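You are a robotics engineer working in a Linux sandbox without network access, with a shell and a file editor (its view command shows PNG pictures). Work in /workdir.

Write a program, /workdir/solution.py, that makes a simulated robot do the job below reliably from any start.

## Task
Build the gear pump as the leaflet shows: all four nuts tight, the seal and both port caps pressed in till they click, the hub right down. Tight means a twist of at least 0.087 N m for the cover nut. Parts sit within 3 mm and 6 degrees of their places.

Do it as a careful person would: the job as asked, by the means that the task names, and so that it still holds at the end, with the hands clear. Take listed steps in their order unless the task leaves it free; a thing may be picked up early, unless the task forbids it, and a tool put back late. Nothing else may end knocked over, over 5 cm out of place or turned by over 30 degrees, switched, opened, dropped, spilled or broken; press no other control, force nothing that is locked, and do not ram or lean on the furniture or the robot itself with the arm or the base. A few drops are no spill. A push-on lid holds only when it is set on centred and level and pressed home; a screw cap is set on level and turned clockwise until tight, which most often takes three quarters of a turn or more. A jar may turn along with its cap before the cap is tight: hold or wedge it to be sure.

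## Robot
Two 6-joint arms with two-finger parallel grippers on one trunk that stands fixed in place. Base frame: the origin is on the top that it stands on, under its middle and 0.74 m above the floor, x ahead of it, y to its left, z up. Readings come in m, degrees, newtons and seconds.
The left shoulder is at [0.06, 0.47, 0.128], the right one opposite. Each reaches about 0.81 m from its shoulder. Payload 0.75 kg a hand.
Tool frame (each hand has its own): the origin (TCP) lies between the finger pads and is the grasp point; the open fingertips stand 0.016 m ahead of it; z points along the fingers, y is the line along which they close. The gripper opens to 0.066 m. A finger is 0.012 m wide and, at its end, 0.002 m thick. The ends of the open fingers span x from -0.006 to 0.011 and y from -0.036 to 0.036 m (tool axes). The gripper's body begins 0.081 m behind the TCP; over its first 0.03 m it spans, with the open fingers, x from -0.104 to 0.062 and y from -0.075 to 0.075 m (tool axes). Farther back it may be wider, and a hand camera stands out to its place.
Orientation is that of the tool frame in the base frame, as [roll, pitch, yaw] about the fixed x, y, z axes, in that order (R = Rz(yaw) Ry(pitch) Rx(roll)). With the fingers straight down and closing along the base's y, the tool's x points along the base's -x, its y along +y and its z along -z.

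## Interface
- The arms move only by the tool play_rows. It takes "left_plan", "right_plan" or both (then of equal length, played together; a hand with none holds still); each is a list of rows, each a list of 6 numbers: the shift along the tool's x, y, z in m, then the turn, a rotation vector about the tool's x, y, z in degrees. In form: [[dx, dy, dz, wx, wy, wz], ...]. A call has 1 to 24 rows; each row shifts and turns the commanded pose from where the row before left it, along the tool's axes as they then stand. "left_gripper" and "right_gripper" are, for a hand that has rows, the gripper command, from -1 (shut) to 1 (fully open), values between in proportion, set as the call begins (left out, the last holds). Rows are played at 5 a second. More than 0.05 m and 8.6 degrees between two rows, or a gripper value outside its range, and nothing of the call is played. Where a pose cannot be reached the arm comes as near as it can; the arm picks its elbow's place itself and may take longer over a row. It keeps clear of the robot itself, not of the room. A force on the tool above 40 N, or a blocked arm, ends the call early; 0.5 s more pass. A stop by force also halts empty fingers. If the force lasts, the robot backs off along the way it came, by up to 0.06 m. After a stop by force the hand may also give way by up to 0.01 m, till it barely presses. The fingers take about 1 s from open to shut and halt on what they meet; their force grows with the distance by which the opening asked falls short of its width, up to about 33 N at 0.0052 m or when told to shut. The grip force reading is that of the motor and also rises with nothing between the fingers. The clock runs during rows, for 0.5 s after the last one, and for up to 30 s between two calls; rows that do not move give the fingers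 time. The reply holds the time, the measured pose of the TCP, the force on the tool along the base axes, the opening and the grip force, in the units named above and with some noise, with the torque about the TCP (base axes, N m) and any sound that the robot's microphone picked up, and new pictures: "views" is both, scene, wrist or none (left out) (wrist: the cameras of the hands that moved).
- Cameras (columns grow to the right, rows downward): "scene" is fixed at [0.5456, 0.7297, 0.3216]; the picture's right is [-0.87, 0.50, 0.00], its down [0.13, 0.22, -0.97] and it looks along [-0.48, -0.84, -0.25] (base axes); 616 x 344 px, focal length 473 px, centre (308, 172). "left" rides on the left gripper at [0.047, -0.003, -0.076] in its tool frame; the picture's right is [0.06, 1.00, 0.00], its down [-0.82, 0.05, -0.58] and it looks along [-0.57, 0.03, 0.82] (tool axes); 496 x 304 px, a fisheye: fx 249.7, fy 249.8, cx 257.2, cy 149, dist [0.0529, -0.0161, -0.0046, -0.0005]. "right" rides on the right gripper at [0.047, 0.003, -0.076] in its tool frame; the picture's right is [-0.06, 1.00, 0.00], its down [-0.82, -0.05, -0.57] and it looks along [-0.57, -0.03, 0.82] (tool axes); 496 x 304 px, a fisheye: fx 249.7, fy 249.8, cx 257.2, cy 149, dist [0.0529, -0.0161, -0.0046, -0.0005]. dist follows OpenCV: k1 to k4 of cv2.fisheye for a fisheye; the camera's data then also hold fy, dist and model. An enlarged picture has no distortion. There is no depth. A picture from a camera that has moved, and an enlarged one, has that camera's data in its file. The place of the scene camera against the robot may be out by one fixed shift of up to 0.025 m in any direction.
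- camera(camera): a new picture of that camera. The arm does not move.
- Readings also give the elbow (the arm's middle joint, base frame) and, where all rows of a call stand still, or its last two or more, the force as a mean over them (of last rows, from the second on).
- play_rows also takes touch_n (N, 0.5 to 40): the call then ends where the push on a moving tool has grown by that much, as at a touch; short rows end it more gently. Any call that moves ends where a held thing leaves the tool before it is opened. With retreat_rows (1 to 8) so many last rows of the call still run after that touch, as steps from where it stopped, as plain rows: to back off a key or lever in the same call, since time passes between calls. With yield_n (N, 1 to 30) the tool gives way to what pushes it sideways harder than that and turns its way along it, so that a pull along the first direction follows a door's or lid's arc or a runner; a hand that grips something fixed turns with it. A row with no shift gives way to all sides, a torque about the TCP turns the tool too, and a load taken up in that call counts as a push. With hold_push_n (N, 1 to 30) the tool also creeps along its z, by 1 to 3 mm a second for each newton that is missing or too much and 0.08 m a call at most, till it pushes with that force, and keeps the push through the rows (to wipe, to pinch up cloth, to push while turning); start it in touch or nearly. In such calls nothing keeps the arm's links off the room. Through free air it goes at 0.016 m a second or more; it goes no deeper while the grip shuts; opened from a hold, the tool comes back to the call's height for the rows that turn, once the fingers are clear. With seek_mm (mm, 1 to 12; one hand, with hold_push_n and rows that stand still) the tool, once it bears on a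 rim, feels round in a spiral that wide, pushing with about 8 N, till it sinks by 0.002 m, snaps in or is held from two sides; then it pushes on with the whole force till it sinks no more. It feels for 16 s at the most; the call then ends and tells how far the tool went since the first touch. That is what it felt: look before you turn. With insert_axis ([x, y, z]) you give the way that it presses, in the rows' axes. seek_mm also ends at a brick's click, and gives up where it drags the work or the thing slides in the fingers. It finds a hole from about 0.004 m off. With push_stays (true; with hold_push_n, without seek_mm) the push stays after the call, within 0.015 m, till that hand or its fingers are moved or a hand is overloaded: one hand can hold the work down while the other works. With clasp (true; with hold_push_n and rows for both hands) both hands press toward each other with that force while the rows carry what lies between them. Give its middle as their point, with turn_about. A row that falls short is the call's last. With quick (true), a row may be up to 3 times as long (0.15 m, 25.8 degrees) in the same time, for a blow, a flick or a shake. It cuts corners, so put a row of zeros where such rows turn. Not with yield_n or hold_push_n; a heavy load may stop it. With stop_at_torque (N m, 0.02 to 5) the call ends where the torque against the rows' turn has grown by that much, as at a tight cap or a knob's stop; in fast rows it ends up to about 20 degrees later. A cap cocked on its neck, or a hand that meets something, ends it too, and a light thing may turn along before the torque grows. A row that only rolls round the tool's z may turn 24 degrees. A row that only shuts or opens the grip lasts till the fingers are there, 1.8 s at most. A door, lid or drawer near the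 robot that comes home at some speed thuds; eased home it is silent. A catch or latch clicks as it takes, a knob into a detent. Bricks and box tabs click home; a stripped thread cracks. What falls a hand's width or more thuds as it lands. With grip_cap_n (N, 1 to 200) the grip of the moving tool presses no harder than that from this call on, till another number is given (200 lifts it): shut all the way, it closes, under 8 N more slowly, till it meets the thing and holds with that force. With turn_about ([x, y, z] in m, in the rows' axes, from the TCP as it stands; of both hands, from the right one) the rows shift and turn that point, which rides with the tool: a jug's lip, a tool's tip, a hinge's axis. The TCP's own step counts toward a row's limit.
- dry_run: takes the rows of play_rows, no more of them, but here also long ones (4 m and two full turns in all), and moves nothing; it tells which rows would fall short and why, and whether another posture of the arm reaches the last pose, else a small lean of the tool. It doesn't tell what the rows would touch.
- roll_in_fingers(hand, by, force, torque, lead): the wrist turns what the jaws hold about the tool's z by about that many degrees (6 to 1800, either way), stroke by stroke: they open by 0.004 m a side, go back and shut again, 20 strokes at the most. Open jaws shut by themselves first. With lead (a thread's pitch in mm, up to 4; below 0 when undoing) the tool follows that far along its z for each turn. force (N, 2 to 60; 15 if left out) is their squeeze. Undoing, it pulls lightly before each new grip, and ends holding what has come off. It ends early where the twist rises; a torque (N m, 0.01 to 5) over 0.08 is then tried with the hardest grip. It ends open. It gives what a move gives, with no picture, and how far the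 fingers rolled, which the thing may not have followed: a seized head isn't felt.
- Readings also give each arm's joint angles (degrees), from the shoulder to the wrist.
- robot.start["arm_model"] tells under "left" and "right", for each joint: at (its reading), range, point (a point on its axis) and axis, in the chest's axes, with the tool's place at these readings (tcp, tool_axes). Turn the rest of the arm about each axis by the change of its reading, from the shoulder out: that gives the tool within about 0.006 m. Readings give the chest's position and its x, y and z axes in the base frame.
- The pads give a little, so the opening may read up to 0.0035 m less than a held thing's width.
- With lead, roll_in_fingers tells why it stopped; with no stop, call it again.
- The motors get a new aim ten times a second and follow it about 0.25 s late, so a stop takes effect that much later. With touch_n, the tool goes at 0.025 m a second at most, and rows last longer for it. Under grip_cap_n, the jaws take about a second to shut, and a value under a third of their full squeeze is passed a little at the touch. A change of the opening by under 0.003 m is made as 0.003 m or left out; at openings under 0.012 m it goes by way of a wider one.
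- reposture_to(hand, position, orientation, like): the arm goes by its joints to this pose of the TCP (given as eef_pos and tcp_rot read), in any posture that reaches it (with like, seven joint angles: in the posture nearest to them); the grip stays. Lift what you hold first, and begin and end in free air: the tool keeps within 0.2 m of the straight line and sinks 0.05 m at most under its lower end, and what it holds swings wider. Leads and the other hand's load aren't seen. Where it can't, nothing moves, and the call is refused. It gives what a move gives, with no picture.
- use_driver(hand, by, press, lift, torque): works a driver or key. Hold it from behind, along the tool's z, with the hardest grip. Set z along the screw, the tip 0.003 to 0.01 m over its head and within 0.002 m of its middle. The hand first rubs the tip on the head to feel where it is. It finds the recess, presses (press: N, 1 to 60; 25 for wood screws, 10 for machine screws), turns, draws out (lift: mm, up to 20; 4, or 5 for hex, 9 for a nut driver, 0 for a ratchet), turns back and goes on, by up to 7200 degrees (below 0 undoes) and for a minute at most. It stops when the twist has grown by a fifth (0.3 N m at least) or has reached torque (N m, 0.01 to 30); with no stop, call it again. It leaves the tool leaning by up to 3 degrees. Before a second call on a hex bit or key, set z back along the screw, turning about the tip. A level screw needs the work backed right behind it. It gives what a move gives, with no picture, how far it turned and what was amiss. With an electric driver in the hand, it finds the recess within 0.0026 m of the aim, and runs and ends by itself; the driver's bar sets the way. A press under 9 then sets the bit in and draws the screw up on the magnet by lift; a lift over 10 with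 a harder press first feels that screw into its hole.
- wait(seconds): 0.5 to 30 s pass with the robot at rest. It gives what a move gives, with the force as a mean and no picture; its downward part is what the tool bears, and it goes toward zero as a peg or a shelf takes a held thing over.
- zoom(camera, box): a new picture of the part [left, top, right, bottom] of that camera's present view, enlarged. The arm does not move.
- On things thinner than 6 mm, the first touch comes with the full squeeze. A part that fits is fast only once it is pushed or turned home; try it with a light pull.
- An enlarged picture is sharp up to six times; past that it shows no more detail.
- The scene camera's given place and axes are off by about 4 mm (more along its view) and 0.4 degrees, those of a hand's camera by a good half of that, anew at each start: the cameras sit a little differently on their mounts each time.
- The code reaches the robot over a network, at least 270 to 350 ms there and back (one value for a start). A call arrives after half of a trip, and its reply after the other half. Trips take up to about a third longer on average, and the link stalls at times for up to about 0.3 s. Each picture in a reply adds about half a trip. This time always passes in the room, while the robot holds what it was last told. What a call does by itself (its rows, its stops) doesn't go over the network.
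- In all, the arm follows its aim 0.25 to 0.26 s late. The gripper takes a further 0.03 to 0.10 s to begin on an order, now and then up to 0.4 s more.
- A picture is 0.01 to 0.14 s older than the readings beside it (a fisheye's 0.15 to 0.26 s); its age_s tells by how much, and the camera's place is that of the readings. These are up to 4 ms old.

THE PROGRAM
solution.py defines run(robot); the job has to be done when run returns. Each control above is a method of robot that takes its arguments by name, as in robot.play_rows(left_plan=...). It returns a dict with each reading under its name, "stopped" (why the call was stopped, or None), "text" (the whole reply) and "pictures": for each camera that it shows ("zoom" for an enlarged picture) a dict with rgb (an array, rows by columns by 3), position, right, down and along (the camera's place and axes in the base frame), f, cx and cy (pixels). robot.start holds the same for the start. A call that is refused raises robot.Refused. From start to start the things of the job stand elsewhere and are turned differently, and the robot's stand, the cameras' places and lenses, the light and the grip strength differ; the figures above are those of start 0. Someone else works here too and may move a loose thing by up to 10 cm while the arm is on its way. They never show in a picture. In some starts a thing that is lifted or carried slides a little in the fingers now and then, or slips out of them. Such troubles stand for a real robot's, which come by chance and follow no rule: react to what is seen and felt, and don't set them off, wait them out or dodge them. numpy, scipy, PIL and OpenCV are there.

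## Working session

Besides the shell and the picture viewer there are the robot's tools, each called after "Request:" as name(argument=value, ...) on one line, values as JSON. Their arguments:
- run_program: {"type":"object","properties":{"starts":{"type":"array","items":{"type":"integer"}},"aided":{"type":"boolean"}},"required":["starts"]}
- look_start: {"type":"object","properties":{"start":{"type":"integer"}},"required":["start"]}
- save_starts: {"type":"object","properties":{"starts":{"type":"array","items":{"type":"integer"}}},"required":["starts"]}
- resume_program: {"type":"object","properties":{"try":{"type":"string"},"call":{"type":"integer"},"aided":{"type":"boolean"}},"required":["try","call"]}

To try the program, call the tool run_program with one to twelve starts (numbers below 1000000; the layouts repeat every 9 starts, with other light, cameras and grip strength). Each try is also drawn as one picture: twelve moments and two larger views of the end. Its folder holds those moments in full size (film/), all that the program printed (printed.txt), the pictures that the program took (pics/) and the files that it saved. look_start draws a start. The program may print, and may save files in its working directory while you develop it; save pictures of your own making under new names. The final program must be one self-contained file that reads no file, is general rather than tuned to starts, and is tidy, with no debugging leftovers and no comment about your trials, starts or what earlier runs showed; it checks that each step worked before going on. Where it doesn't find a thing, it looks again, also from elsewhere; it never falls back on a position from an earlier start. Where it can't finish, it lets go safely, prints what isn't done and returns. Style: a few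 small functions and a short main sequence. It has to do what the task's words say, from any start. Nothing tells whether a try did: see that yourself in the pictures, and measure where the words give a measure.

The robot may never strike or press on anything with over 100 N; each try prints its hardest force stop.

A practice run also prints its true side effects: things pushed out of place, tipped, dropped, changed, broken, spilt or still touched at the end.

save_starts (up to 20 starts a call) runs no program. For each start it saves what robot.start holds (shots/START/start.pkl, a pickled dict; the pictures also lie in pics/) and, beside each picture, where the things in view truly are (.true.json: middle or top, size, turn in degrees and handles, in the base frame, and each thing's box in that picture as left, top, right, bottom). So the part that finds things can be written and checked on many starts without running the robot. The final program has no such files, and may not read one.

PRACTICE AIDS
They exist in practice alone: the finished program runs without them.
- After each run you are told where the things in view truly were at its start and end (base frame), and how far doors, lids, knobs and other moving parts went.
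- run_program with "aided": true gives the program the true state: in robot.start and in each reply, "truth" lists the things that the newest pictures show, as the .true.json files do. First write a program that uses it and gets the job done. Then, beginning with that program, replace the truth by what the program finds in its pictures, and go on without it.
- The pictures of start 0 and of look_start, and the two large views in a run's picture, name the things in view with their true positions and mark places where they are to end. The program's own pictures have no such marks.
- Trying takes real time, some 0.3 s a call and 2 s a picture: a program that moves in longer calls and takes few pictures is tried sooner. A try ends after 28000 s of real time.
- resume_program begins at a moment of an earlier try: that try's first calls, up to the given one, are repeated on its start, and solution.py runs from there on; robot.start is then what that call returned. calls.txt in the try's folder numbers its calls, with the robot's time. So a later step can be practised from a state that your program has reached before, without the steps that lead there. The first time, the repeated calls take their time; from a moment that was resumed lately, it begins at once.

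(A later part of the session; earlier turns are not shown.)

Request:
run_program(starts=[400,401,402,403,404,405,406,407,408,409,410,411])

```text
start 400: the program ran to its end; ended at 2000 s after 918 calls; force stops 0; side effects: none; picture: runs/034_start400/film.png
truly, at the start (base frame, m): drive gear middle [0.069, -0.275, 0.045], turned 90.0 degrees; idler gear middle [0.069, -0.21, 0.027], turned 90.0 degrees; dowel pin middle [0.02, -0.242, 0.028], turned 90.0 degrees; wear plate middle [0.169, -0.305, 0.018], turned 87.0 degrees; dowel pin middle [0.02, -0.178, 0.028], turned 90.0 degrees; wear plate middle [0.17, -0.171, 0.018], turned 90.0 degrees; thick washer middle [0.123, 0.171, 0.018], turned 90.0 degrees; thick washer middle [0.123, 0.217, 0.018], turned 90.0 degrees; thick washer middle [0.123, 0.263, 0.018], turned 90.0 degrees; thick washer middle [0.123, 0.309, 0.018], turned 90.0 degrees; gear case middle [0.269, -0.094, 0.01], turned 111.0 degrees; front cover middle [0.002, 0.153, 0.01], turned 67.0 degrees; coupling hub middle [0.033, 0.282, 0.011], turned 89.0 degrees; cover nut middle [0.167, 0.171, 0.021], turned 90.0 degrees; cover nut middle [0.181, 0.23, 0.013], turned 84.0 degrees; cover nut middle [0.175, 0.277, 0.013], turned 70.0 degrees
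truly, at the end (base frame, m): drive gear middle [0.115, 0.002, 0.062], turned 89.0 degrees; wear plate middle [0.115, 0.015, 0.032], turned 90.0 degrees; wear plate middle [0.115, 0.015, 0.056], turned 89.0 degrees; thick washer middle [0.133, 0.052, 0.079], turned 82.0 degrees; thick washer middle [0.096, -0.022, 0.079], turned 88.0 degrees; thick washer middle [0.097, 0.052, 0.079], turned 81.0 degrees; thick washer middle [0.132, -0.022, 0.079], turned 91.0 degrees; gear case middle [0.114, 0.015, 0.044], turned 89.0 degrees; front cover middle [0.114, 0.015, 0.068], turned 89.0 degrees; coupling hub middle [0.114, 0.001, 0.098], turned 90.0 degrees; cover nut middle [0.097, -0.022, 0.085], turned 103.0 degrees; cover nut middle [0.133, 0.052, 0.085], turned -121.0 degrees; cover nut middle [0.097, 0.052, 0.085], turned 30.0 degrees; cover nut middle [0.133, -0.022, 0.085], turned 87.0 degrees; port cap middle [0.101, 0.028, 0.08], turned 90.0 degrees; port cap middle [0.129, 0.028, 0.08], turned 90.0 degrees
calls 918 clock 1999.6 real 2908

start 401: the program ran to its end; ended at 2061 s after 927 calls; force stops 0; side effects: none; picture: runs/034_start401/film.png
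truly, at the start (base frame, m): drive gear middle [0.069, -0.275, 0.045], turned 90.0 degrees; idler gear middle [0.069, -0.21, 0.027], turned 90.0 degrees; dowel pin middle [0.02, -0.242, 0.028], turned 90.0 degrees; wear plate middle [0.17, -0.299, 0.018], turned 90.0 degrees; dowel pin middle [0.02, -0.178, 0.028], turned 90.0 degrees; wear plate middle [0.179, -0.17, 0.018], turned 92.0 degrees; thick washer middle [0.123, 0.171, 0.018], turned 90.0 degrees; thick washer middle [0.123, 0.217, 0.018], turned 90.0 degrees; thick washer middle [0.123, 0.263, 0.018], turned 90.0 degrees; thick washer middle [0.123, 0.309, 0.018], turned 90.0 degrees; gear case middle [0.274, -0.197, 0.01], turned 96.0 degrees; front cover middle [0.012, 0.148, 0.01], turned 69.0 degrees; coupling hub middle [0.001, 0.334, 0.011], turned 100.0 degrees; cover nut middle [0.158, 0.178, 0.013], turned 104.0 degrees; cover nut middle [0.172, 0.23, 0.013], turned 78.0 degrees; cover nut middle [0.158, 0.26, 0.013], turned 84.0 degrees
truly, at the end (base frame, m): drive gear middle [0.115, 0.002, 0.062], turned 91.0 degrees; wear plate middle [0.115, 0.015, 0.032], turned 90.0 degrees; wear plate middle [0.114, 0.015, 0.056], turned 90.0 degrees; thick washer middle [0.096, -0.022, 0.079], turned 85.0 degrees; thick washer middle [0.133, -0.022, 0.079], turned 89.0 degrees; gear case middle [0.115, 0.015, 0.044], turned 90.0 degrees; front cover middle [0.115, 0.016, 0.068], turned 90.0 degrees; coupling hub middle [0.115, 0.002, 0.098], turned 90.0 degrees; cover nut middle [0.097, -0.022, 0.085], turned -92.0 degrees; cover nut middle [0.133, 0.052, 0.085], turned 174.0 degrees; cover nut middle [0.097, 0.052, 0.085], turned -39.0 degrees; cover nut middle [0.133, -0.022, 0.085], turned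 139.0 degrees; shaft seal middle [0.115, 0.002, 0.077], turned 89.0 degrees; port cap middle [0.101, 0.029, 0.08], turned 90.0 degrees; port cap middle [0.129, 0.029, 0.08], turned 90.0 degrees; nut driver middle [0.262, 0.298, 0.015], turned -103.0 degrees
calls 927 clock 2061.1 real 2889

start 402: the program ran to its end; ended at 1920 s after 890 calls; force stops 0; side effects: none; picture: runs/034_start402/film.png
truly, at the start (base frame, m): drive gear middle [0.069, -0.275, 0.045], turned 90.0 degrees; idler gear middle [0.069, -0.21, 0.027], turned 90.0 degrees; dowel pin middle [0.02, -0.242, 0.028], turned 90.0 degrees; wear plate middle [0.176, -0.303, 0.018], turned 96.0 degrees; dowel pin middle [0.02, -0.178, 0.028], turned 90.0 degrees; wear plate middle [0.17, -0.171, 0.018], turned 90.0 degrees; thick washer middle [0.123, 0.171, 0.018], turned 90.0 degrees; thick washer middle [0.123, 0.217, 0.018], turned 90.0 degrees; thick washer middle [0.123, 0.263, 0.018], turned 90.0 degrees; thick washer middle [0.123, 0.309, 0.018], turned 90.0 degrees; gear case middle [0.297, -0.101, 0.01], turned 95.0 degrees; front cover middle [0.057, 0.164, 0.01], turned 92.0 degrees; coupling hub middle [-0.006, 0.323, 0.011], turned 129.0 degrees; cover nut middle [0.167, 0.171, 0.021], turned 90.0 degrees; cover nut middle [0.16, 0.231, 0.013], turned 98.0 degrees; cover nut middle [0.181, 0.283, 0.013], turned 95.0 degrees
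truly, at the end (base frame, m): drive gear middle [0.115, 0.002, 0.062], turned 91.0 degrees; wear plate middle [0.115, 0.015, 0.032], turned 90.0 degrees; wear plate middle [0.115, 0.015, 0.056], turned 90.0 degrees; thick washer middle [0.133, 0.052, 0.079], turned 89.0 degrees; thick washer middle [0.096, -0.021, 0.079], turned 90.0 degrees; thick washer middle [0.097, 0.052, 0.079], turned 92.0 degrees; thick washer middle [0.133, -0.022, 0.079], turned 89.0 degrees; gear case middle [0.115, 0.015, 0.044], turned 90.0 degrees; front cover middle [0.115, 0.015, 0.068], turned 90.0 degrees; coupling hub middle [0.115, 0.002, 0.098], turned 91.0 degrees; cover nut middle [0.097, -0.022, 0.085], turned 99.0 degrees; cover nut middle [0.133, 0.052, 0.085], turned 40.0 degrees; cover nut middle [0.097, 0.052, 0.085], turned 94.0 degrees; cover nut middle [0.133, -0.022, 0.085], turned 97.0 degrees; shaft seal middle [0.114, 0.002, 0.077], turned 89.0 degrees; port cap middle [0.101, 0.029, 0.08], turned 90.0 degrees
calls 890 clock 1919.4 real 2643

start 403: the program ran to its end; ended at 1970 s after 922 calls; force stops 0; side effects: none; picture: runs/034_start403/film.png
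truly, at the start (base frame, m): drive gear middle [0.069, -0.275, 0.045], turned 90.0 degrees; idler gear middle [0.069, -0.21, 0.027], turned 90.0 degrees; dowel pin middle [0.02, -0.242, 0.028], turned 90.0 degrees; wear plate middle [0.162, -0.295, 0.018], turned 92.0 degrees; dowel pin middle [0.02, -0.178, 0.028], turned 90.0 degrees; wear plate middle [0.17, -0.171, 0.018], turned 90.0 degrees; thick washer middle [0.123, 0.171, 0.018], turned 90.0 degrees; thick washer middle [0.123, 0.217, 0.018], turned 90.0 degrees; thick washer middle [0.123, 0.263, 0.018], turned 90.0 degrees; thick washer middle [0.123, 0.309, 0.018], turned 90.0 degrees; gear case middle [0.257, -0.138, 0.01], turned 75.0 degrees; front cover middle [-0.006, 0.215, 0.01], turned 106.0 degrees; coupling hub middle [0.074, 0.269, 0.011], turned 90.0 degrees; cover nut middle [0.175, 0.184, 0.013], turned 105.0 degrees; cover nut middle [0.154, 0.213, 0.013], turned 88.0 degrees; cover nut middle [0.178, 0.241, 0.013], turned 91.0 degrees
truly, at the end (base frame, m): drive gear middle [0.115, 0.002, 0.062], turned 93.0 degrees; wear plate middle [0.115, 0.016, 0.032], turned 90.0 degrees; wear plate middle [0.115, 0.015, 0.056], turned 90.0 degrees; thick washer middle [0.133, 0.053, 0.079], turned 85.0 degrees; thick washer middle [0.097, -0.022, 0.079], turned 89.0 degrees; thick washer middle [0.097, 0.052, 0.079], turned 89.0 degrees; thick washer middle [0.133, -0.021, 0.079], turned 89.0 degrees; gear case middle [0.115, 0.015, 0.044], turned 90.0 degrees; front cover middle [0.115, 0.015, 0.068], turned 90.0 degrees; coupling hub middle [0.115, 0.002, 0.098], turned 89.0 degrees; cover nut middle [0.097, -0.022, 0.085], turned 102.0 degrees; cover nut middle [0.097, 0.052, 0.085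], turned -29.0 degrees; cover nut middle [0.133, 0.052, 0.085], turned -174.0 degrees; cover nut middle [0.133, -0.022, 0.085], turned 29.0 degrees; shaft seal middle [0.115, 0.002, 0.077], turned 90.0 degrees; port cap middle [0.101, 0.029, 0.08], turned 90.0 degrees
calls 922 clock 1970.2 real 2837

start 404: the program ran to its end; ended at 2026 s after 908 calls; force stops 0; side effects: none; picture: runs/034_start404/film.png
truly, at the start (base frame, m): drive gear middle [0.069, -0.275, 0.045], turned 90.0 degrees; idler gear middle [0.069, -0.21, 0.027], turned 90.0 degrees; dowel pin middle [0.02, -0.242, 0.028], turned 90.0 degrees; wear plate middle [0.17, -0.299, 0.018], turned 90.0 degrees; dowel pin middle [0.02, -0.178, 0.028], turned 90.0 degrees; wear plate middle [0.167, -0.169, 0.018], turned 92.0 degrees; thick washer middle [0.123, 0.171, 0.018], turned 90.0 degrees; thick washer middle [0.123, 0.217, 0.018], turned 90.0 degrees; thick washer middle [0.123, 0.263, 0.018], turned 90.0 degrees; thick washer middle [0.123, 0.309, 0.018], turned 90.0 degrees; gear case middle [0.26, -0.227, 0.01], turned 63.0 degrees; front cover middle [0.014, 0.181, 0.01], turned 92.0 degrees; coupling hub middle [0.066, 0.318, 0.011], turned 60.0 degrees; cover nut middle [0.167, 0.171, 0.021], turned 90.0 degrees; cover nut middle [0.169, 0.233, 0.013], turned 88.0 degrees; cover nut middle [0.172, 0.277, 0.013], turned 92.0 degrees
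truly, at the end (base frame, m): drive gear middle [0.115, 0.002, 0.062], turned 89.0 degrees; wear plate middle [0.115, 0.015, 0.032], turned 90.0 degrees; wear plate middle [0.115, 0.015, 0.056], turned 90.0 degrees; thick washer middle [0.133, 0.052, 0.079], turned 90.0 degrees; thick washer middle [0.097, -0.021, 0.079], turned 86.0 degrees; thick washer middle [0.097, 0.052, 0.079], turned 89.0 degrees; thick washer middle [0.133, -0.021, 0.079], turned -170.0 degrees; gear case middle [0.115, 0.015, 0.044], turned 90.0 degrees; front cover middle [0.115, 0.016, 0.068], turned 90.0 degrees; coupling hub middle [0.115, 0.002, 0.098], turned 88.0 degrees; cover nut middle [0.097, -0.022, 0.085], turned 38.0 degrees; cover nut middle [0.133, 0.052, 0.085], turned 41.0 degrees; cover nut middle [0.133, -0.022, 0.085], turned 97.0 degrees; cover nut middle [0.097, 0.052, 0.085], turned -27.0 degrees; shaft seal middle [0.115, 0.002, 0.077], turned 88.0 degrees; port cap middle [0.101, 0.029, 0.08], turned 90.0 degrees
[381] the left arm had to stop: the washer slipped out; trying again
calls 908 clock 2026.1 real 2748

start 405: the program ran to its end; ended at 2018 s after 903 calls; force stops 0; side effects: none; picture: runs/034_start405/film.png
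truly, at the start (base frame, m): drive gear middle [0.069, -0.275, 0.045], turned 90.0 degrees; idler gear middle [0.069, -0.21, 0.027], turned 90.0 degrees; dowel pin middle [0.02, -0.242, 0.028], turned 90.0 degrees; wear plate middle [0.17, -0.299, 0.018], turned 90.0 degrees; dowel pin middle [0.02, -0.178, 0.028], turned 90.0 degrees; wear plate middle [0.175, -0.166, 0.018], turned 93.0 degrees; thick washer middle [0.123, 0.171, 0.018], turned 90.0 degrees; thick washer middle [0.123, 0.217, 0.018], turned 90.0 degrees; thick washer middle [0.123, 0.263, 0.018], turned 90.0 degrees; thick washer middle [0.123, 0.309, 0.018], turned 90.0 degrees; gear case middle [0.265, -0.132, 0.01], turned 88.0 degrees; front cover middle [0.063, 0.146, 0.01], turned 99.0 degrees; coupling hub middle [0.055, 0.271, 0.011], turned 113.0 degrees; cover nut middle [0.158, 0.177, 0.013], turned 84.0 degrees; cover nut middle [0.18, 0.223, 0.013], turned 81.0 degrees; cover nut middle [0.155, 0.273, 0.013], turned 91.0 degrees
truly, at the end (base frame, m): drive gear middle [0.115, 0.002, 0.062], turned 90.0 degrees; wear plate middle [0.115, 0.015, 0.032], turned 90.0 degrees; wear plate middle [0.115, 0.016, 0.056], turned 90.0 degrees; thick washer middle [0.133, 0.052, 0.079], turned 92.0 degrees; thick washer middle [0.097, -0.022, 0.079], turned 90.0 degrees; thick washer middle [0.096, 0.052, 0.079], turned 90.0 degrees; thick washer middle [0.133, -0.022, 0.079], turned 90.0 degrees; gear case middle [0.115, 0.016, 0.044], turned 90.0 degrees; front cover middle [0.115, 0.016, 0.068], turned 90.0 degrees; coupling hub middle [0.115, 0.002, 0.098], turned 88.0 degrees; cover nut middle [0.097, -0.022, 0.085], turned 41.0 degrees; cover nut middle [0.133, 0.052, 0.085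], turned 100.0 degrees; cover nut middle [0.097, 0.052, 0.085], turned 35.0 degrees; cover nut middle [0.133, -0.022, 0.085], turned 156.0 degrees; shaft seal middle [0.115, 0.002, 0.077], turned 89.0 degrees; port cap middle [0.101, 0.028, 0.08], turned 90.0 degrees
calls 903 clock 2017.4 real 2721

start 406: the program ran to its end; ended at 2032 s after 919 calls; force stops 0; side effects: none; picture: runs/034_start406/film.png
truly, at the start (base frame, m): drive gear middle [0.069, -0.275, 0.045], turned 90.0 degrees; idler gear middle [0.069, -0.21, 0.027], turned 90.0 degrees; wear plate middle [0.174, -0.298, 0.018], turned 89.0 degrees; wear plate middle [0.169, -0.169, 0.018], turned 88.0 degrees; thick washer middle [0.123, 0.171, 0.018], turned 90.0 degrees; thick washer middle [0.123, 0.217, 0.018], turned 90.0 degrees; thick washer middle [0.123, 0.263, 0.018], turned 90.0 degrees; thick washer middle [0.123, 0.309, 0.018], turned 90.0 degrees; gear case middle [0.29, -0.146, 0.01], turned 102.0 degrees; front cover middle [-0.026, 0.144, 0.01], turned 88.0 degrees; coupling hub middle [0.079, 0.271, 0.011], turned 116.0 degrees; cover nut middle [0.139, 0.173, 0.013], turned 98.0 degrees; cover nut middle [0.167, 0.217, 0.021], turned 90.0 degrees; cover nut middle [0.158, 0.243, 0.013], turned 88.0 degrees; cover nut middle [0.159, 0.27, 0.013], turned 100.0 degrees; shaft seal middle [0.069, -0.146, 0.02], turned 90.0 degrees
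truly, at the end (base frame, m): drive gear middle [0.115, 0.002, 0.062], turned 90.0 degrees; wear plate middle [0.115, 0.015, 0.032], turned 90.0 degrees; wear plate middle [0.115, 0.015, 0.056], turned 90.0 degrees; thick washer middle [0.133, 0.053, 0.079], turned 127.0 degrees; thick washer middle [0.097, -0.021, 0.079], turned 89.0 degrees; thick washer middle [0.097, 0.052, 0.079], turned 89.0 degrees; thick washer middle [0.133, -0.022, 0.079], turned 89.0 degrees; gear case middle [0.115, 0.015, 0.044], turned 90.0 degrees; front cover middle [0.115, 0.016, 0.068], turned 90.0 degrees; coupling hub middle [0.115, 0.002, 0.098], turned 90.0 degrees; cover nut middle [0.097, -0.022, 0.085], turned 167.0 degrees; cover nut middle [0.097, 0.052, 0.085], turned 27.0 degrees; cover nut middle [0.133, 0.052, 0.085], turned -122.0 degrees; cover nut middle [0.133, -0.022, 0.085], turned 29.0 degrees; port cap middle [0.101, 0.029, 0.081], turned 90.0 degrees; port cap middle [0.129, 0.028, 0.08], turned 89.0 degrees
calls 919 clock 2031.9 real 2905

start 407: the program ran to its end; ended at 1978 s after 930 calls; force stops 0; side effects: none; picture: runs/034_start407/film.png
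truly, at the start (base frame, m): drive gear middle [0.069, -0.275, 0.045], turned 90.0 degrees; idler gear middle [0.069, -0.21, 0.027], turned 90.0 degrees; dowel pin middle [0.02, -0.242, 0.028], turned 90.0 degrees; wear plate middle [0.17, -0.299, 0.018], turned 90.0 degrees; dowel pin middle [0.02, -0.178, 0.028], turned 90.0 degrees; wear plate middle [0.164, -0.168, 0.018], turned 85.0 degrees; thick washer middle [0.123, 0.171, 0.018], turned 90.0 degrees; thick washer middle [0.123, 0.217, 0.018], turned 90.0 degrees; thick washer middle [0.123, 0.263, 0.018], turned 90.0 degrees; thick washer middle [0.123, 0.309, 0.018], turned 90.0 degrees; gear case middle [0.267, -0.21, 0.01], turned 97.0 degrees; front cover middle [-0.014, 0.212, 0.01], turned 118.0 degrees; coupling hub middle [0.074, 0.294, 0.011], turned 80.0 degrees; cover nut middle [0.177, 0.192, 0.013], turned 92.0 degrees; cover nut middle [0.157, 0.235, 0.013], turned 83.0 degrees; cover nut middle [0.171, 0.281, 0.013], turned 104.0 degrees
truly, at the end (base frame, m): drive gear middle [0.115, 0.002, 0.062], turned 88.0 degrees; wear plate middle [0.115, 0.015, 0.032], turned 90.0 degrees; wear plate middle [0.115, 0.015, 0.056], turned 90.0 degrees; thick washer middle [0.133, 0.052, 0.079], turned 83.0 degrees; thick washer middle [0.097, -0.022, 0.079], turned 88.0 degrees; thick washer middle [0.097, 0.052, 0.079], turned 79.0 degrees; thick washer middle [0.133, -0.022, 0.079], turned 90.0 degrees; gear case middle [0.115, 0.015, 0.044], turned 90.0 degrees; front cover middle [0.115, 0.015, 0.068], turned 90.0 degrees; coupling hub middle [0.115, 0.001, 0.098], turned 88.0 degrees; cover nut middle [0.097, -0.022, 0.085], turned -44.0 degrees; cover nut middle [0.133, 0.052, 0.085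], turned -160.0 degrees; cover nut middle [0.133, -0.022, 0.085], turned 83.0 degrees; cover nut middle [0.097, 0.052, 0.085], turned -39.0 degrees; shaft seal middle [0.115, 0.002, 0.077], turned 87.0 degrees; port cap middle [0.101, 0.028, 0.08], turned 88.0 degrees
calls 930 clock 1978.0 real 2921

start 408: the program ran to its end; ended at 1915 s after 880 calls; force stops 0; side effects: none; picture: runs/034_start408/film.png
truly, at the start (base frame, m): drive gear middle [0.069, -0.275, 0.045], turned 90.0 degrees; idler gear middle [0.069, -0.21, 0.027], turned 90.0 degrees; dowel pin middle [0.02, -0.242, 0.028], turned 90.0 degrees; wear plate middle [0.17, -0.299, 0.018], turned 90.0 degrees; dowel pin middle [0.02, -0.178, 0.028], turned 90.0 degrees; wear plate middle [0.157, -0.184, 0.017], turned 89.0 degrees; thick washer middle [0.123, 0.171, 0.018], turned 90.0 degrees; thick washer middle [0.123, 0.217, 0.018], turned 90.0 degrees; thick washer middle [0.123, 0.263, 0.018], turned 90.0 degrees; thick washer middle [0.123, 0.309, 0.018], turned 90.0 degrees; gear case middle [0.248, -0.118, 0.01], turned 99.0 degrees; front cover middle [-0.039, 0.118, 0.01], turned 65.0 degrees; coupling hub middle [0.081, 0.215, 0.011], turned 98.0 degrees; cover nut middle [0.157, 0.167, 0.013], turned 80.0 degrees; cover nut middle [0.166, 0.232, 0.013], turned -20.0 degrees; cover nut middle [0.171, 0.247, 0.013], turned -34.0 degrees
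truly, at the end (base frame, m): drive gear middle [0.115, 0.002, 0.062], turned 89.0 degrees; wear plate middle [0.114, 0.016, 0.032], turned 90.0 degrees; wear plate middle [0.114, 0.015, 0.056], turned 90.0 degrees; thick washer middle [0.133, 0.052, 0.079], turned 90.0 degrees; thick washer middle [0.097, -0.021, 0.079], turned 87.0 degrees; thick washer middle [0.097, 0.053, 0.079], turned 99.0 degrees; thick washer middle [0.133, -0.022, 0.079], turned 90.0 degrees; gear case middle [0.115, 0.016, 0.044], turned 90.0 degrees; front cover middle [0.115, 0.015, 0.068], turned 90.0 degrees; coupling hub middle [0.115, 0.002, 0.098], turned 89.0 degrees; cover nut middle [0.097, -0.022, 0.085], turned -19.0 degrees; cover nut middle [0.133, 0.052, 0.085], turned -15.0 degrees; cover nut middle [0.097, 0.052, 0.085], turned -144.0 degrees; cover nut middle [0.133, -0.022, 0.085], turned 96.0 degrees; shaft seal middle [0.115, 0.002, 0.077], turned 88.0 degrees; port cap middle [0.101, 0.028, 0.08], turned 90.0 degrees
[64] the right arm had to stop: the dowel slipped out; trying again
calls 880 clock 1914.8 real 2560

start 409: the program ran to its end; ended at 2421 s after 1114 calls; force stops 0; side effects: none; picture: runs/034_start409/film.png
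truly, at the start (base frame, m): drive gear middle [0.069, -0.275, 0.045], turned 90.0 degrees; idler gear middle [0.069, -0.21, 0.027], turned 90.0 degrees; dowel pin middle [0.02, -0.242, 0.028], turned 90.0 degrees; wear plate middle [0.169, -0.305, 0.018], turned 87.0 degrees; dowel pin middle [0.02, -0.178, 0.028], turned 90.0 degrees; wear plate middle [0.17, -0.171, 0.018], turned 90.0 degrees; thick washer middle [0.123, 0.171, 0.018], turned 90.0 degrees; thick washer middle [0.123, 0.217, 0.018], turned 90.0 degrees; thick washer middle [0.123, 0.263, 0.018], turned 90.0 degrees; thick washer middle [0.123, 0.309, 0.018], turned 90.0 degrees; gear case middle [0.269, -0.094, 0.01], turned 111.0 degrees; front cover middle [0.002, 0.153, 0.01], turned 67.0 degrees; coupling hub middle [0.033, 0.282, 0.011], turned 89.0 degrees; cover nut middle [0.167, 0.171, 0.021], turned 90.0 degrees; cover nut middle [0.181, 0.23, 0.013], turned 84.0 degrees; cover nut middle [0.175, 0.277, 0.013], turned 70.0 degrees
truly, at the end (base frame, m): drive gear middle [0.115, 0.002, 0.062], turned 89.0 degrees; wear plate middle [0.115, 0.015, 0.032], turned 90.0 degrees; wear plate middle [0.115, 0.015, 0.056], turned 90.0 degrees; thick washer middle [0.133, 0.052, 0.079], turned 82.0 degrees; thick washer middle [0.097, -0.022, 0.079], turned 85.0 degrees; thick washer middle [0.097, 0.052, 0.079], turned 86.0 degrees; thick washer middle [0.133, -0.022, 0.079], turned 92.0 degrees; gear case middle [0.115, 0.015, 0.044], turned 90.0 degrees; front cover middle [0.115, 0.015, 0.068], turned 90.0 degrees; coupling hub middle [0.115, 0.002, 0.098], turned 85.0 degrees; cover nut middle [0.097, -0.022, 0.085], turned -146.0 degrees; cover nut middle [0.133, 0.052, 0.085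], turned -122.0 degrees; cover nut middle [0.097, 0.052, 0.085], turned 20.0 degrees; cover nut middle [0.133, -0.022, 0.085], turned 20.0 degrees; port cap middle [0.101, 0.028, 0.08], turned 90.0 degrees; port cap middle [0.129, 0.028, 0.08], turned 89.0 degrees
[214] the right arm had to stop: the idler gear slipped out; trying again
[272] the right arm had to stop: stopped in row 4 (right hand): the held thing left the tool; the commanded pose is now the measured one; trying again
calls 1114 clock 2421.3 real 3084

start 410: the program ran to its end; ended at 2044 s after 898 calls; force stops 0; side effects: none; picture: runs/034_start410/film.png
truly, at the start (base frame, m): drive gear middle [0.069, -0.275, 0.045], turned 90.0 degrees; idler gear middle [0.069, -0.21, 0.027], turned 90.0 degrees; dowel pin middle [0.02, -0.242, 0.028], turned 90.0 degrees; wear plate middle [0.17, -0.299, 0.018], turned 90.0 degrees; dowel pin middle [0.02, -0.178, 0.028], turned 90.0 degrees; wear plate middle [0.179, -0.17, 0.018], turned 92.0 degrees; thick washer middle [0.123, 0.171, 0.018], turned 90.0 degrees; thick washer middle [0.123, 0.217, 0.018], turned 90.0 degrees; thick washer middle [0.123, 0.263, 0.018], turned 90.0 degrees; thick washer middle [0.123, 0.309, 0.018], turned 90.0 degrees; gear case middle [0.274, -0.197, 0.01], turned 96.0 degrees; front cover middle [0.012, 0.148, 0.01], turned 69.0 degrees; coupling hub middle [0.001, 0.334, 0.011], turned 100.0 degrees; cover nut middle [0.158, 0.178, 0.013], turned 104.0 degrees; cover nut middle [0.172, 0.23, 0.013], turned 78.0 degrees; cover nut middle [0.158, 0.259, 0.013], turned 84.0 degrees
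truly, at the end (base frame, m): drive gear middle [0.115, 0.002, 0.062], turned 90.0 degrees; wear plate middle [0.115, 0.015, 0.032], turned 90.0 degrees; wear plate middle [0.114, 0.015, 0.056], turned 90.0 degrees; thick washer middle [0.133, 0.052, 0.079], turned 90.0 degrees; thick washer middle [0.096, -0.022, 0.079], turned 89.0 degrees; thick washer middle [0.097, 0.052, 0.079], turned 89.0 degrees; thick washer middle [0.132, -0.022, 0.079], turned 89.0 degrees; gear case middle [0.115, 0.015, 0.044], turned 90.0 degrees; front cover middle [0.114, 0.015, 0.068], turned 90.0 degrees; coupling hub middle [0.115, 0.002, 0.098], turned 90.0 degrees; cover nut middle [0.097, -0.022, 0.085], turned -142.0 degrees; cover nut middle [0.133, 0.052, 0.085], turned 97.0 degrees; cover nut middle [0.133, -0.022, 0.085], turned -24.0 degrees; cover nut middle [0.097, 0.052, 0.085], turned 153.0 degrees; port cap middle [0.1, 0.028, 0.08], turned 89.0 degrees; port cap middle [0.128, 0.028, 0.08], turned 90.0 degrees
calls 898 clock 2043.7 real 2772

start 411: the program ran to its end; ended at 2042 s after 915 calls; force stops 0; side effects: none; picture: runs/034_start411/film.png
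truly, at the start (base frame, m): drive gear middle [0.069, -0.275, 0.045], turned 90.0 degrees; idler gear middle [0.069, -0.21, 0.027], turned 90.0 degrees; dowel pin middle [0.02, -0.242, 0.028], turned 90.0 degrees; wear plate middle [0.176, -0.303, 0.018], turned 96.0 degrees; dowel pin middle [0.02, -0.178, 0.028], turned 90.0 degrees; wear plate middle [0.17, -0.171, 0.018], turned 90.0 degrees; thick washer middle [0.123, 0.171, 0.018], turned 90.0 degrees; thick washer middle [0.123, 0.217, 0.018], turned 90.0 degrees; thick washer middle [0.123, 0.263, 0.018], turned 90.0 degrees; thick washer middle [0.123, 0.309, 0.018], turned 90.0 degrees; gear case middle [0.297, -0.101, 0.01], turned 95.0 degrees; front cover middle [0.057, 0.164, 0.01], turned 92.0 degrees; coupling hub middle [-0.006, 0.323, 0.011], turned 129.0 degrees; cover nut middle [0.167, 0.171, 0.021], turned 90.0 degrees; cover nut middle [0.16, 0.231, 0.013], turned 98.0 degrees; cover nut middle [0.181, 0.283, 0.013], turned 95.0 degrees
truly, at the end (base frame, m): drive gear middle [0.115, 0.002, 0.062], turned 91.0 degrees; wear plate middle [0.115, 0.015, 0.032], turned 90.0 degrees; wear plate middle [0.114, 0.015, 0.056], turned 90.0 degrees; thick washer middle [0.133, 0.052, 0.079], turned 91.0 degrees; thick washer middle [0.097, -0.022, 0.079], turned 89.0 degrees; thick washer middle [0.097, 0.052, 0.079], turned 89.0 degrees; thick washer middle [0.132, -0.022, 0.079], turned 89.0 degrees; gear case middle [0.115, 0.015, 0.044], turned 90.0 degrees; front cover middle [0.114, 0.015, 0.068], turned 90.0 degrees; coupling hub middle [0.114, 0.002, 0.098], turned 92.0 degrees; cover nut middle [0.097, -0.022, 0.085], turned 35.0 degrees; cover nut middle [0.133, 0.052, 0.085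], turned 36.0 degrees; cover nut middle [0.097, 0.052, 0.085], turned 92.0 degrees; cover nut middle [0.133, -0.022, 0.085], turned 93.0 degrees; port cap middle [0.1, 0.028, 0.08], turned 90.0 degrees; port cap middle [0.128, 0.028, 0.08], turned 89.0 degrees
calls 915 clock 2041.5 real 2784
```

```bash
cd /workdir; ls; ls runs | tail -15; python3 dev/sum.py 034; cat build.sh
```

```text
__pycache__
build.sh
dev
mont.py
pics
runs
shots
solution.py
src
start0
tr.sh
033_start6
033_start7
033_start8
034_start400
034_start401
034_start402
034_start403
034_start404
034_start405
034_start406
034_start407
034_start408
034_start409
034_start410
034_start411
== 034_start400 3:nopick; 11:hop14.16; 13:hop13.14; 15:hop12.87; 19:hop12.26 slid[0.6 -0.1 -2.3]
   nuts 2385/0.31 2165/0.18 2165/0.26 2175/0.18
== 034_start401 9:hop14.98; 10:hop13.46; 18:slid[-0.9 0 1.6]; 19:hop16.22
   nuts 2395/0.32 2300/0.35 2175/0.27 2190/0.25
== 034_start402 3:hop56.55; 11:hop13.52; 13:hop12.56; 18:slid[-1.3 0 1.8]
   nuts 2165/0.21 2165/0.23 2170/0.19 2160/0.26
== 034_start403 1:hop12.55; 3:hop56.91; 4:slid[0.3 0 1.7]; 9:slid[0.6 0 2.3]; 10:hop14.65; 13:slid[-0.2 0.1 1.8]; 15:lean0/1.2
   nuts 2380/0.27 2160/0.22 2175/0.25 2175/0.21
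== 034_start404 11:T:the left arm had to stop: the washer slipped out; trying again; 13:hop12.5
   nuts 2155/0.27 2160/0.27 2165/0.28 2160/0.3
== 034_start405 5:hop19.81; 10:hop13.72; 12:hop12.85; 13:hop12.38; 15:hop12.52
   nuts 2165/0.21 2160/0.21 2165/0.21 2160/0.27
== 034_start406 0:hop12.86; 1:hop12.96; 7:lean14/9.0
   nuts 2385/0.27 2150/0.3 2175/0.22 2180/0.25
== 034_start407 10:hop14.6
   nuts 2390/0.22 2330/0.27 2185/0.22 2180/0.2
== 034_start408 0:T:the right arm had to stop: the dowel slipped out; trying again; 7:lean14/9.0 slid[1.6 0.1 0.7] spots5; 8:hop14.0; 11:slid[-0.4 0 2.1]; 14:lean-28/9.0 lean-28/1.0; 19:slid[0.2 -0.1 5.5]
   nuts 2150/0.27 2155/0.28 2160/0.29 2160/0.3
== 034_start409 5:T:the right arm had to stop: the idler gear slipped out; trying again lean-8/9.0 nopick lean-8/2.14 nopick T:the right arm had to stop: stopped in row 4 (right hand): the held  lean-20/2.17 nopick lean-8/2.17 nopick lean-8/-3.16 nopick lean-20/0.65 nopick lean-8/0.61 nopick lean-8/2.45 nopick spots7; 10:hop14.33; 14:hop11.69
   nuts 2395/0.2 2350/0.27 2180/0.24 2180/0.23
== 034_start410 13:nopick nopick nopick
   nuts 2165/0.27 2165/0.22 2170/0.22 2160/0.32
== 034_start411 0:hop11.77; 3:hop56.52; 13:hop13.05
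   nuts 2160/0.26 2170/0.22 2165/0.3 2165/0.32
#!/bin/bash
# build.sh [test.py] : dev build (with harness); build.sh final : clean build
cd /workdir
if [ "$1" = final ]; then cat src/[0-9]*.py > solution.py; else
cat src/[0-9]*.py | sed 's/^def run(robot)/def main(robot)/' > solution.py; cat dev/harness.py "$@" >> solution.py; fi
python3 -m py_compile solution.py && wc -l solution.py
```

```bash
cd /workdir; cat src/00_head* src/10_shape* src/20_parts*
```

```text
"""Builds the gear pump. Lengths are in mm, angles in degrees, poses are 4 x 4 matrices."""
from dataclasses import dataclass, replace

import cv2
import numpy as np
from numpy.linalg import inv, norm
from scipy.spatial import ConvexHull
from scipy.spatial.transform import Rotation


class Trouble(Exception):
    """A step did not work out."""


# ---------------------------------------------------------------- geometry

def pose(x=0.0, y=0.0, z=0.0, wx=0.0, wy=0.0, wz=0.0):
    """A shift and a rotation vector as a pose."""
    matrix = np.eye(4)
    matrix[:3, :3] = cv2.Rodrigues(np.radians([wx, wy, wz]))[0]
    matrix[:3, 3] = x, y, z
    return matrix


def unpose(matrix):
    return np.r_[matrix[:3, 3], Rotation.from_matrix(matrix[:3, :3]).as_rotvec(degrees=True)]


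def frame(axes, origin):
    """The pose with these (rounded) axes and this origin, which is given in metres."""
    u, _, v = np.linalg.svd(np.array(axes, float).T)
    matrix = pose(*np.multiply(origin, 1000))
    matrix[:3, :3] = u @ v
    return matrix


def apply(matrix, points):
    return np.asarray(points, float) @ matrix[:3, :3].T + matrix[:3, 3]


def yaw(matrix):
    return np.degrees(np.arctan2(matrix[1, 0], matrix[0, 0]))


def wrap(angle, period=360):
    return (angle + period / 2) % period - period / 2


def polar(radius, angle):
    return np.stack([radius * np.cos(np.radians(angle)), radius * np.sin(np.radians(angle))], -1)


def level(matrix):
    return pose(*matrix[:3, 3], wz=yaw(matrix))


def variants(place, turns=(0,), rises=(0,)):
    return [pose(z=rise) @ place @ pose(wz=turn) for turn in turns for rise in rises]


def first(items):
    return items[0]


# ---------------------------------------------------------------- shapes

def line(a, b, step=2.0):
    """Samples of a straight edge: rows of a point and the edge's direction there."""
    a, b = np.array(a, float), np.array(b, float)
    count = int(np.clip(norm(b - a) / step, 2, 24))
    share = (np.arange(count)[:, None] + 0.5) / count
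    return np.c_[a + (b - a) * share, np.tile((b - a) / norm(b - a), (count, 1))]


def ring(radius, z, x=0.0, y=0.0, arc=(0, 360)):
    count = int(np.clip(4 * radius, 16, 48) * (arc[1] - arc[0]) / 360)
    angle = arc[0] + (arc[1] - arc[0]) * (np.arange(count) + 0.5) / count
    return np.c_[polar(radius, angle) + (x, y), np.full(count, z), polar(1, angle + 90), np.zeros(count)]


def path(corners, z, step=2.0):
    return np.vstack([line((*a, z), (*b, z), step) for a, b in zip(corners, corners[1:])])


def outline(hx, hy, z, corner, x=0.0, y=0.0):
    """The four sides of a rectangle, without its rounded corners."""
    sides = [line((x + s * hx, y - hy + corner, z), (x + s * hx, y + hy - corner, z), 3) for s in (1, -1)]
    ends = [line((x - hx + corner, y + s * hy, z), (x + hx - corner, y + s * hy, z), 3) for s in (1, -1)]
    return np.vstack(sides + ends)


def four(x, y):
    return [(x, y), (-x, -y), (-x, y), (x, -y)]


def prism(corners, z0, z1):
    return np.array([(x, y, z) for x, y in corners for z in (z0, z1)])


class Shape:
    """What a camera can see of a thing: sharp edges, upright rods (x, y, radius, z0, z1) and convex blocks."""

    def __init__(self, edges, rods=(), blocks=(), period=360):
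        self.edges, self.rods, self.period = np.vstack(edges), rods, period
        bodies = [prism(polar(r - 0.15, np.arange(0, 360, 20)) + (x, y), z0, z1) for x, y, r, z0, z1 in rods]
        self.hulls = [ConvexHull(body).equations for body in bodies + list(blocks)]
        self.radius = norm(self.edges[:, :2], axis=1).max()
        self.top = self.edges[:, 2].max()
        levels = self.edges[:, 2]
        self.face = levels[(abs(levels[:, None] - levels) < 1.6).dot(norm(self.edges[:, :2], axis=1) ** 2).argmax()]
        self.cell = np.clip(self.radius / 20, 0.35, 2.0)

    def features(self, rgb):
        return gradients(rgb, 0.7)[2]

    def template(self, turn):
        """The points of the largest flat face, turned that far, and the features to be expected there."""
        rows = self.edges[abs(self.edges[:, 2] - self.face) < 1.6]
        return apply(pose(wz=turn), rows[:, :3]), doubled(apply(pose(wz=turn + 90), rows[:, 3:])) / len(rows)

    def hides(self, eye, points):
        """Which points lie behind this shape as seen from the eye (all in the shape's frame)."""
        hidden = np.zeros(len(points), bool)
        for hull in self.hulls:
            depth = hull[:, :3] @ eye + hull[:, 3] + 0.25
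            slope = (points - eye) @ hull[:, :3].T + 1e-9
            cut = -depth / slope
            hidden |= np.where(slope < 0, cut, 0).max(1) < np.where(slope > 0, cut, 1).min(1).clip(max=1)
        return hidden

    def samples(self, eye):
        """The edges and the rods' flanks that can be seen from the eye."""
        rows = [self.edges]
        for x, y, radius, z0, z1 in self.rods:
            away = np.hypot(eye[0] - x, eye[1] - y)
            if away > 2 * radius:
                toward = np.degrees(np.arctan2(eye[1] - y, eye[0] - x))
                for side in (1, -1):
                    foot = polar(radius, toward + side * np.degrees(np.arccos(radius / away))) + (x, y)
                    rows.append(line((*foot, z0), (*foot, z1), 1 + (z1 - z0) / 12))
        rows = np.vstack(rows)
        return rows[~self.hides(eye, rows[:, :3])]


class Steel:
    """A bright part on its side: a grey patch on the coloured bench, made of stretches (radius, x0, x1) along x."""
    cell = 1.0
    top = 50.0      # it may lie among things that stand this high

    def __init__(self, axis_height, stretches, period):
        x, y = np.mgrid[-65:65, -20:20] + 0.5
        patch = np.any([np.hypot(2.5 * (x - x.clip(x0, x1)), y) < 0.9 * r for r, x0, x1 in stretches], 0)
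        near = cv2.dilate(np.uint8(patch), np.ones((7, 7))) > 0
        self.points, self.inside = np.dstack([x, y, np.full_like(x, axis_height)])[near], patch[near]
        self.radius = norm(self.points[:, :2], axis=1).max()
        self.face, self.period = axis_height, period

    def features(self, rgb):
        """From 0.5 for grey to -0.5 for a colour."""
        red, green, blue = np.log(rgb.astype(np.float32) + 2).transpose(2, 0, 1)
        return ((0.45 - abs(green - red) - abs(blue - red)) / 0.4).clip(-0.5, 0.5)[..., None]

    def template(self, turn):
        weights = np.where(self.inside, 1 / self.inside.sum(), -1 / (~self.inside).sum())
        return apply(pose(wz=turn), self.points), weights[:, None]


# ---------------------------------------------------------------- the things of the job

TIP, OPEN = 16.0, 66.0
STUDS = four(18, 37)
DOWEL_X, GEAR_Y, PORT_X, PORT_Y = 20.5, 13.4, 14.1, 12.7
STUD_TOP, SHAFT_TOP = 63.0, 72.0


def slab(height, holes, period=180):
    """One layer of the pump. The holes' dark edges lie at the foot of their chamfers."""
    edges = [outline(28, 47, height - 0.5, 7)] + [ring(3.4, height - 0.8, x, y) for x, y in STUDS]
    return Shape(edges + holes, blocks=[prism(four(28, 47), 0, height - 1)], period=period)


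def dowel_holes(z):
    return [ring(4.25, z, x) for x in (DOWEL_X, -DOWEL_X)]


def teeth(z):
    return [line((*polar(10.2, a + s * 7.5), z - 0.5), (*polar(14.6, a + s * 1.8), z - 0.5), 1.4)
            for a in range(0, 360, 30) for s in (1, -1)]


def hub():
    jaws = [polar(np.array([7.95, 14.45, 14.45, 14.45, 7.95, 7.95]), np.array([-19, -21.5, 0, 21.5, 19, -19]) + a)
            for a in (90, 210, 330)]
    edges = [ring(14.65, 14.1), ring(5.15, 14.5), line((-2.6, 3.8, 14.1), (2.6, 3.8, 14.1), 0.6)]
    return Shape(edges + [path(jaw, 21.8, 1.1) for jaw in jaws], blocks=[prism(jaw, 15, 21) for jaw in jaws])


def fallen_nut():
    """The two upper faces of a nut that lies on its side, with its axis along x."""
    eaves = [(4.9, 7.85), (0, 10.7), (-4.9, 7.85)]
    ends = [line((x, *a), (x, *b), 0.6) for x in (4.15, -4.15) for a, b in zip(eaves, eaves[1:])]
    return Shape(ends + [line((-4, *eave), (4, *eave), 0.6) for eave in eaves], period=180)


def tray(hx, hy, height):
    screws = [ring(4.12, height + 1, s * (hx - 8.1), -s * (hy - 8.2)) for s in (1, -1)]
    return Shape([outline(hx, hy, height, 6)] + screws, period=180)


def cap(radius):
    return Shape([ring(radius, 15.2), ring(radius, 5.1)], [(0, 0, radius, 5.1, 15.2)], period=0)


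def finger(opening, side, up):
    """The corners of one finger's cross-section that far up from its tip, in the tool's frame."""
    inner, outer = opening / 2 - 0.12 + 0.105 * up, opening / 2 + 1.43 + 0.458 * up
    return np.array([(x, side * y, TIP - up) for x in (-1.46 - 0.372 * up, 8.52 + 0.194 * up) for y in (inner, outer)])


def fingers(opening):
    """The fingers as the hand's camera sees them: their bare outline, and as something that blocks the view."""
    edges, blocks = [], []
    for side in (1, -1):
        tip, waist, root = (finger(opening, side, up) for up in (0, 25, 75))
        edges += [line(tip[0], tip[2], 0.8), line(tip[0], waist[0]), line(tip[3], waist[3])]
        blocks.append(np.vstack([tip, root, root + (0, side * 30, 0)]))
    return Shape(edges), Shape(edges, blocks=blocks)


FIXTURE = Shape(
    [outline(46.04, 64.53, -20.9, 7)]
    + [outline(7.7, 3.66, -11.64, 1, x, y) for x, y in four(10.42, 51.47)]
    + [outline(3.66, 7.7, -11.64, 1, x, y) for x, y in four(32.48, 29.43)]
    + [ring(3.97, 0, x) for x in (DOWEL_X, -DOWEL_X)] + [ring(6.08, 0, 0, y) for y in (GEAR_Y, -GEAR_Y)]
    + [ring(1.87, STUD_TOP, x, y) for x, y in STUDS],
    [(x, y, 2.86, 0, STUD_TOP - 1) for x, y in STUDS], [prism(four(28, 47), -20, -0.5)], period=180)
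FIXTURE_Z = 30.0

PLATE = slab(4, dowel_holes(3.2) + [ring(6.3, 3.2, 0, y) for y in (GEAR_Y, -GEAR_Y)])
CASE = slab(20, dowel_holes(19.2) + [ring(15.6, 19.1, 0, s * GEAR_Y, (90 * s - 142, 90 * s + 142)) for s in (1, -1)])
COVER = slab(20, [ring(r, 20, -PORT_X, PORT_Y) for r in (7.3, 9.5)] + [ring(r, 20, PORT_X, PORT_Y) for r in (8.3, 10.5)]
             + [ring(11.3, 19.5, 0, -GEAR_Y)], period=360)
DOWEL = Shape([ring(2.8, 48), ring(4, 46.8), ring(4, 1.2)], [(0, 0, 4, 1.2, 46.8)], period=0)
IDLER = Shape(teeth(34) + [ring(4.9, 46), ring(6, 44.9)], [(0, 0, 6, 34, 45)], period=30)
DRIVE = Shape(teeth(34) + [ring(5, 80.3, arc=(145, 395)), line((-3, 4, 80.3), (3, 4, 80.3), 1), ring(6, 66.3)],
              [(0, 0, 6, 34, 66), (0, 0, 5, 67, 80)])
WASHER = Shape([ring(8.32, 2.8), ring(3.14, 2.6)], period=0)
NUT = Shape([path(polar(5.6, np.arange(0, 361, 60)), 8.5, 1), ring(3.26, 8.8)], period=60)
FALLEN_NUT = fallen_nut()
FALLEN_DOWEL = Steel(4, [(4, -23, 23)], 180)
FALLEN_IDLER = Steel(14.5, [(6, -22, 22), (14.5, -10, 10)], 180)
FALLEN_DRIVE = Steel(14.5, [(5, -22, -8), (6, -8, 57), (14.5, 25, 45)], 360)
RED_CAP, BLUE_CAP = cap(7.82), cap(8.81)
SEAL = Shape([ring(11.04, 15.2), ring(6.33, 15.55)], [(0, 0, 11.04, 6, 15)], period=0)
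HUB, HUB_FLAT = hub(), Shape([line((-2.6, 3.8, 14.1), (2.6, 3.8, 14.1), 0.3)])
SHAFT_END = Shape([line((-3, 4, 14), (3, 4, 14), 0.4), ring(5, 14, arc=(145, 395))])

GEAR_TRAY, NUT_TRAY, CAP_TRAY = tray(51.5, 94.4, 18), tray(41.9, 95, 7.3), tray(20.12, 52.3, 14)
SLOTS = {
    GEAR_TRAY: [(DOWEL, pose(-24.5, -32.25, 4)), (DOWEL, pose(-24.5, 32.25, 4)), (DRIVE, pose(24.5, -64.5, 4)),
                (IDLER, pose(24.5, 0, 4)), (SEAL, pose(24.5, 64.5, 12))],
    NUT_TRAY: [(WASHER, pose(-22, y, 16)) for y in (-69, -23, 23, 69)],
    CAP_TRAY: [(RED_CAP, pose(0, -25, 10)), (BLUE_CAP, pose(0, 25, 10))],
}
PEGS = [(22, y) for y in (-69, -23, 23, 69)]
```

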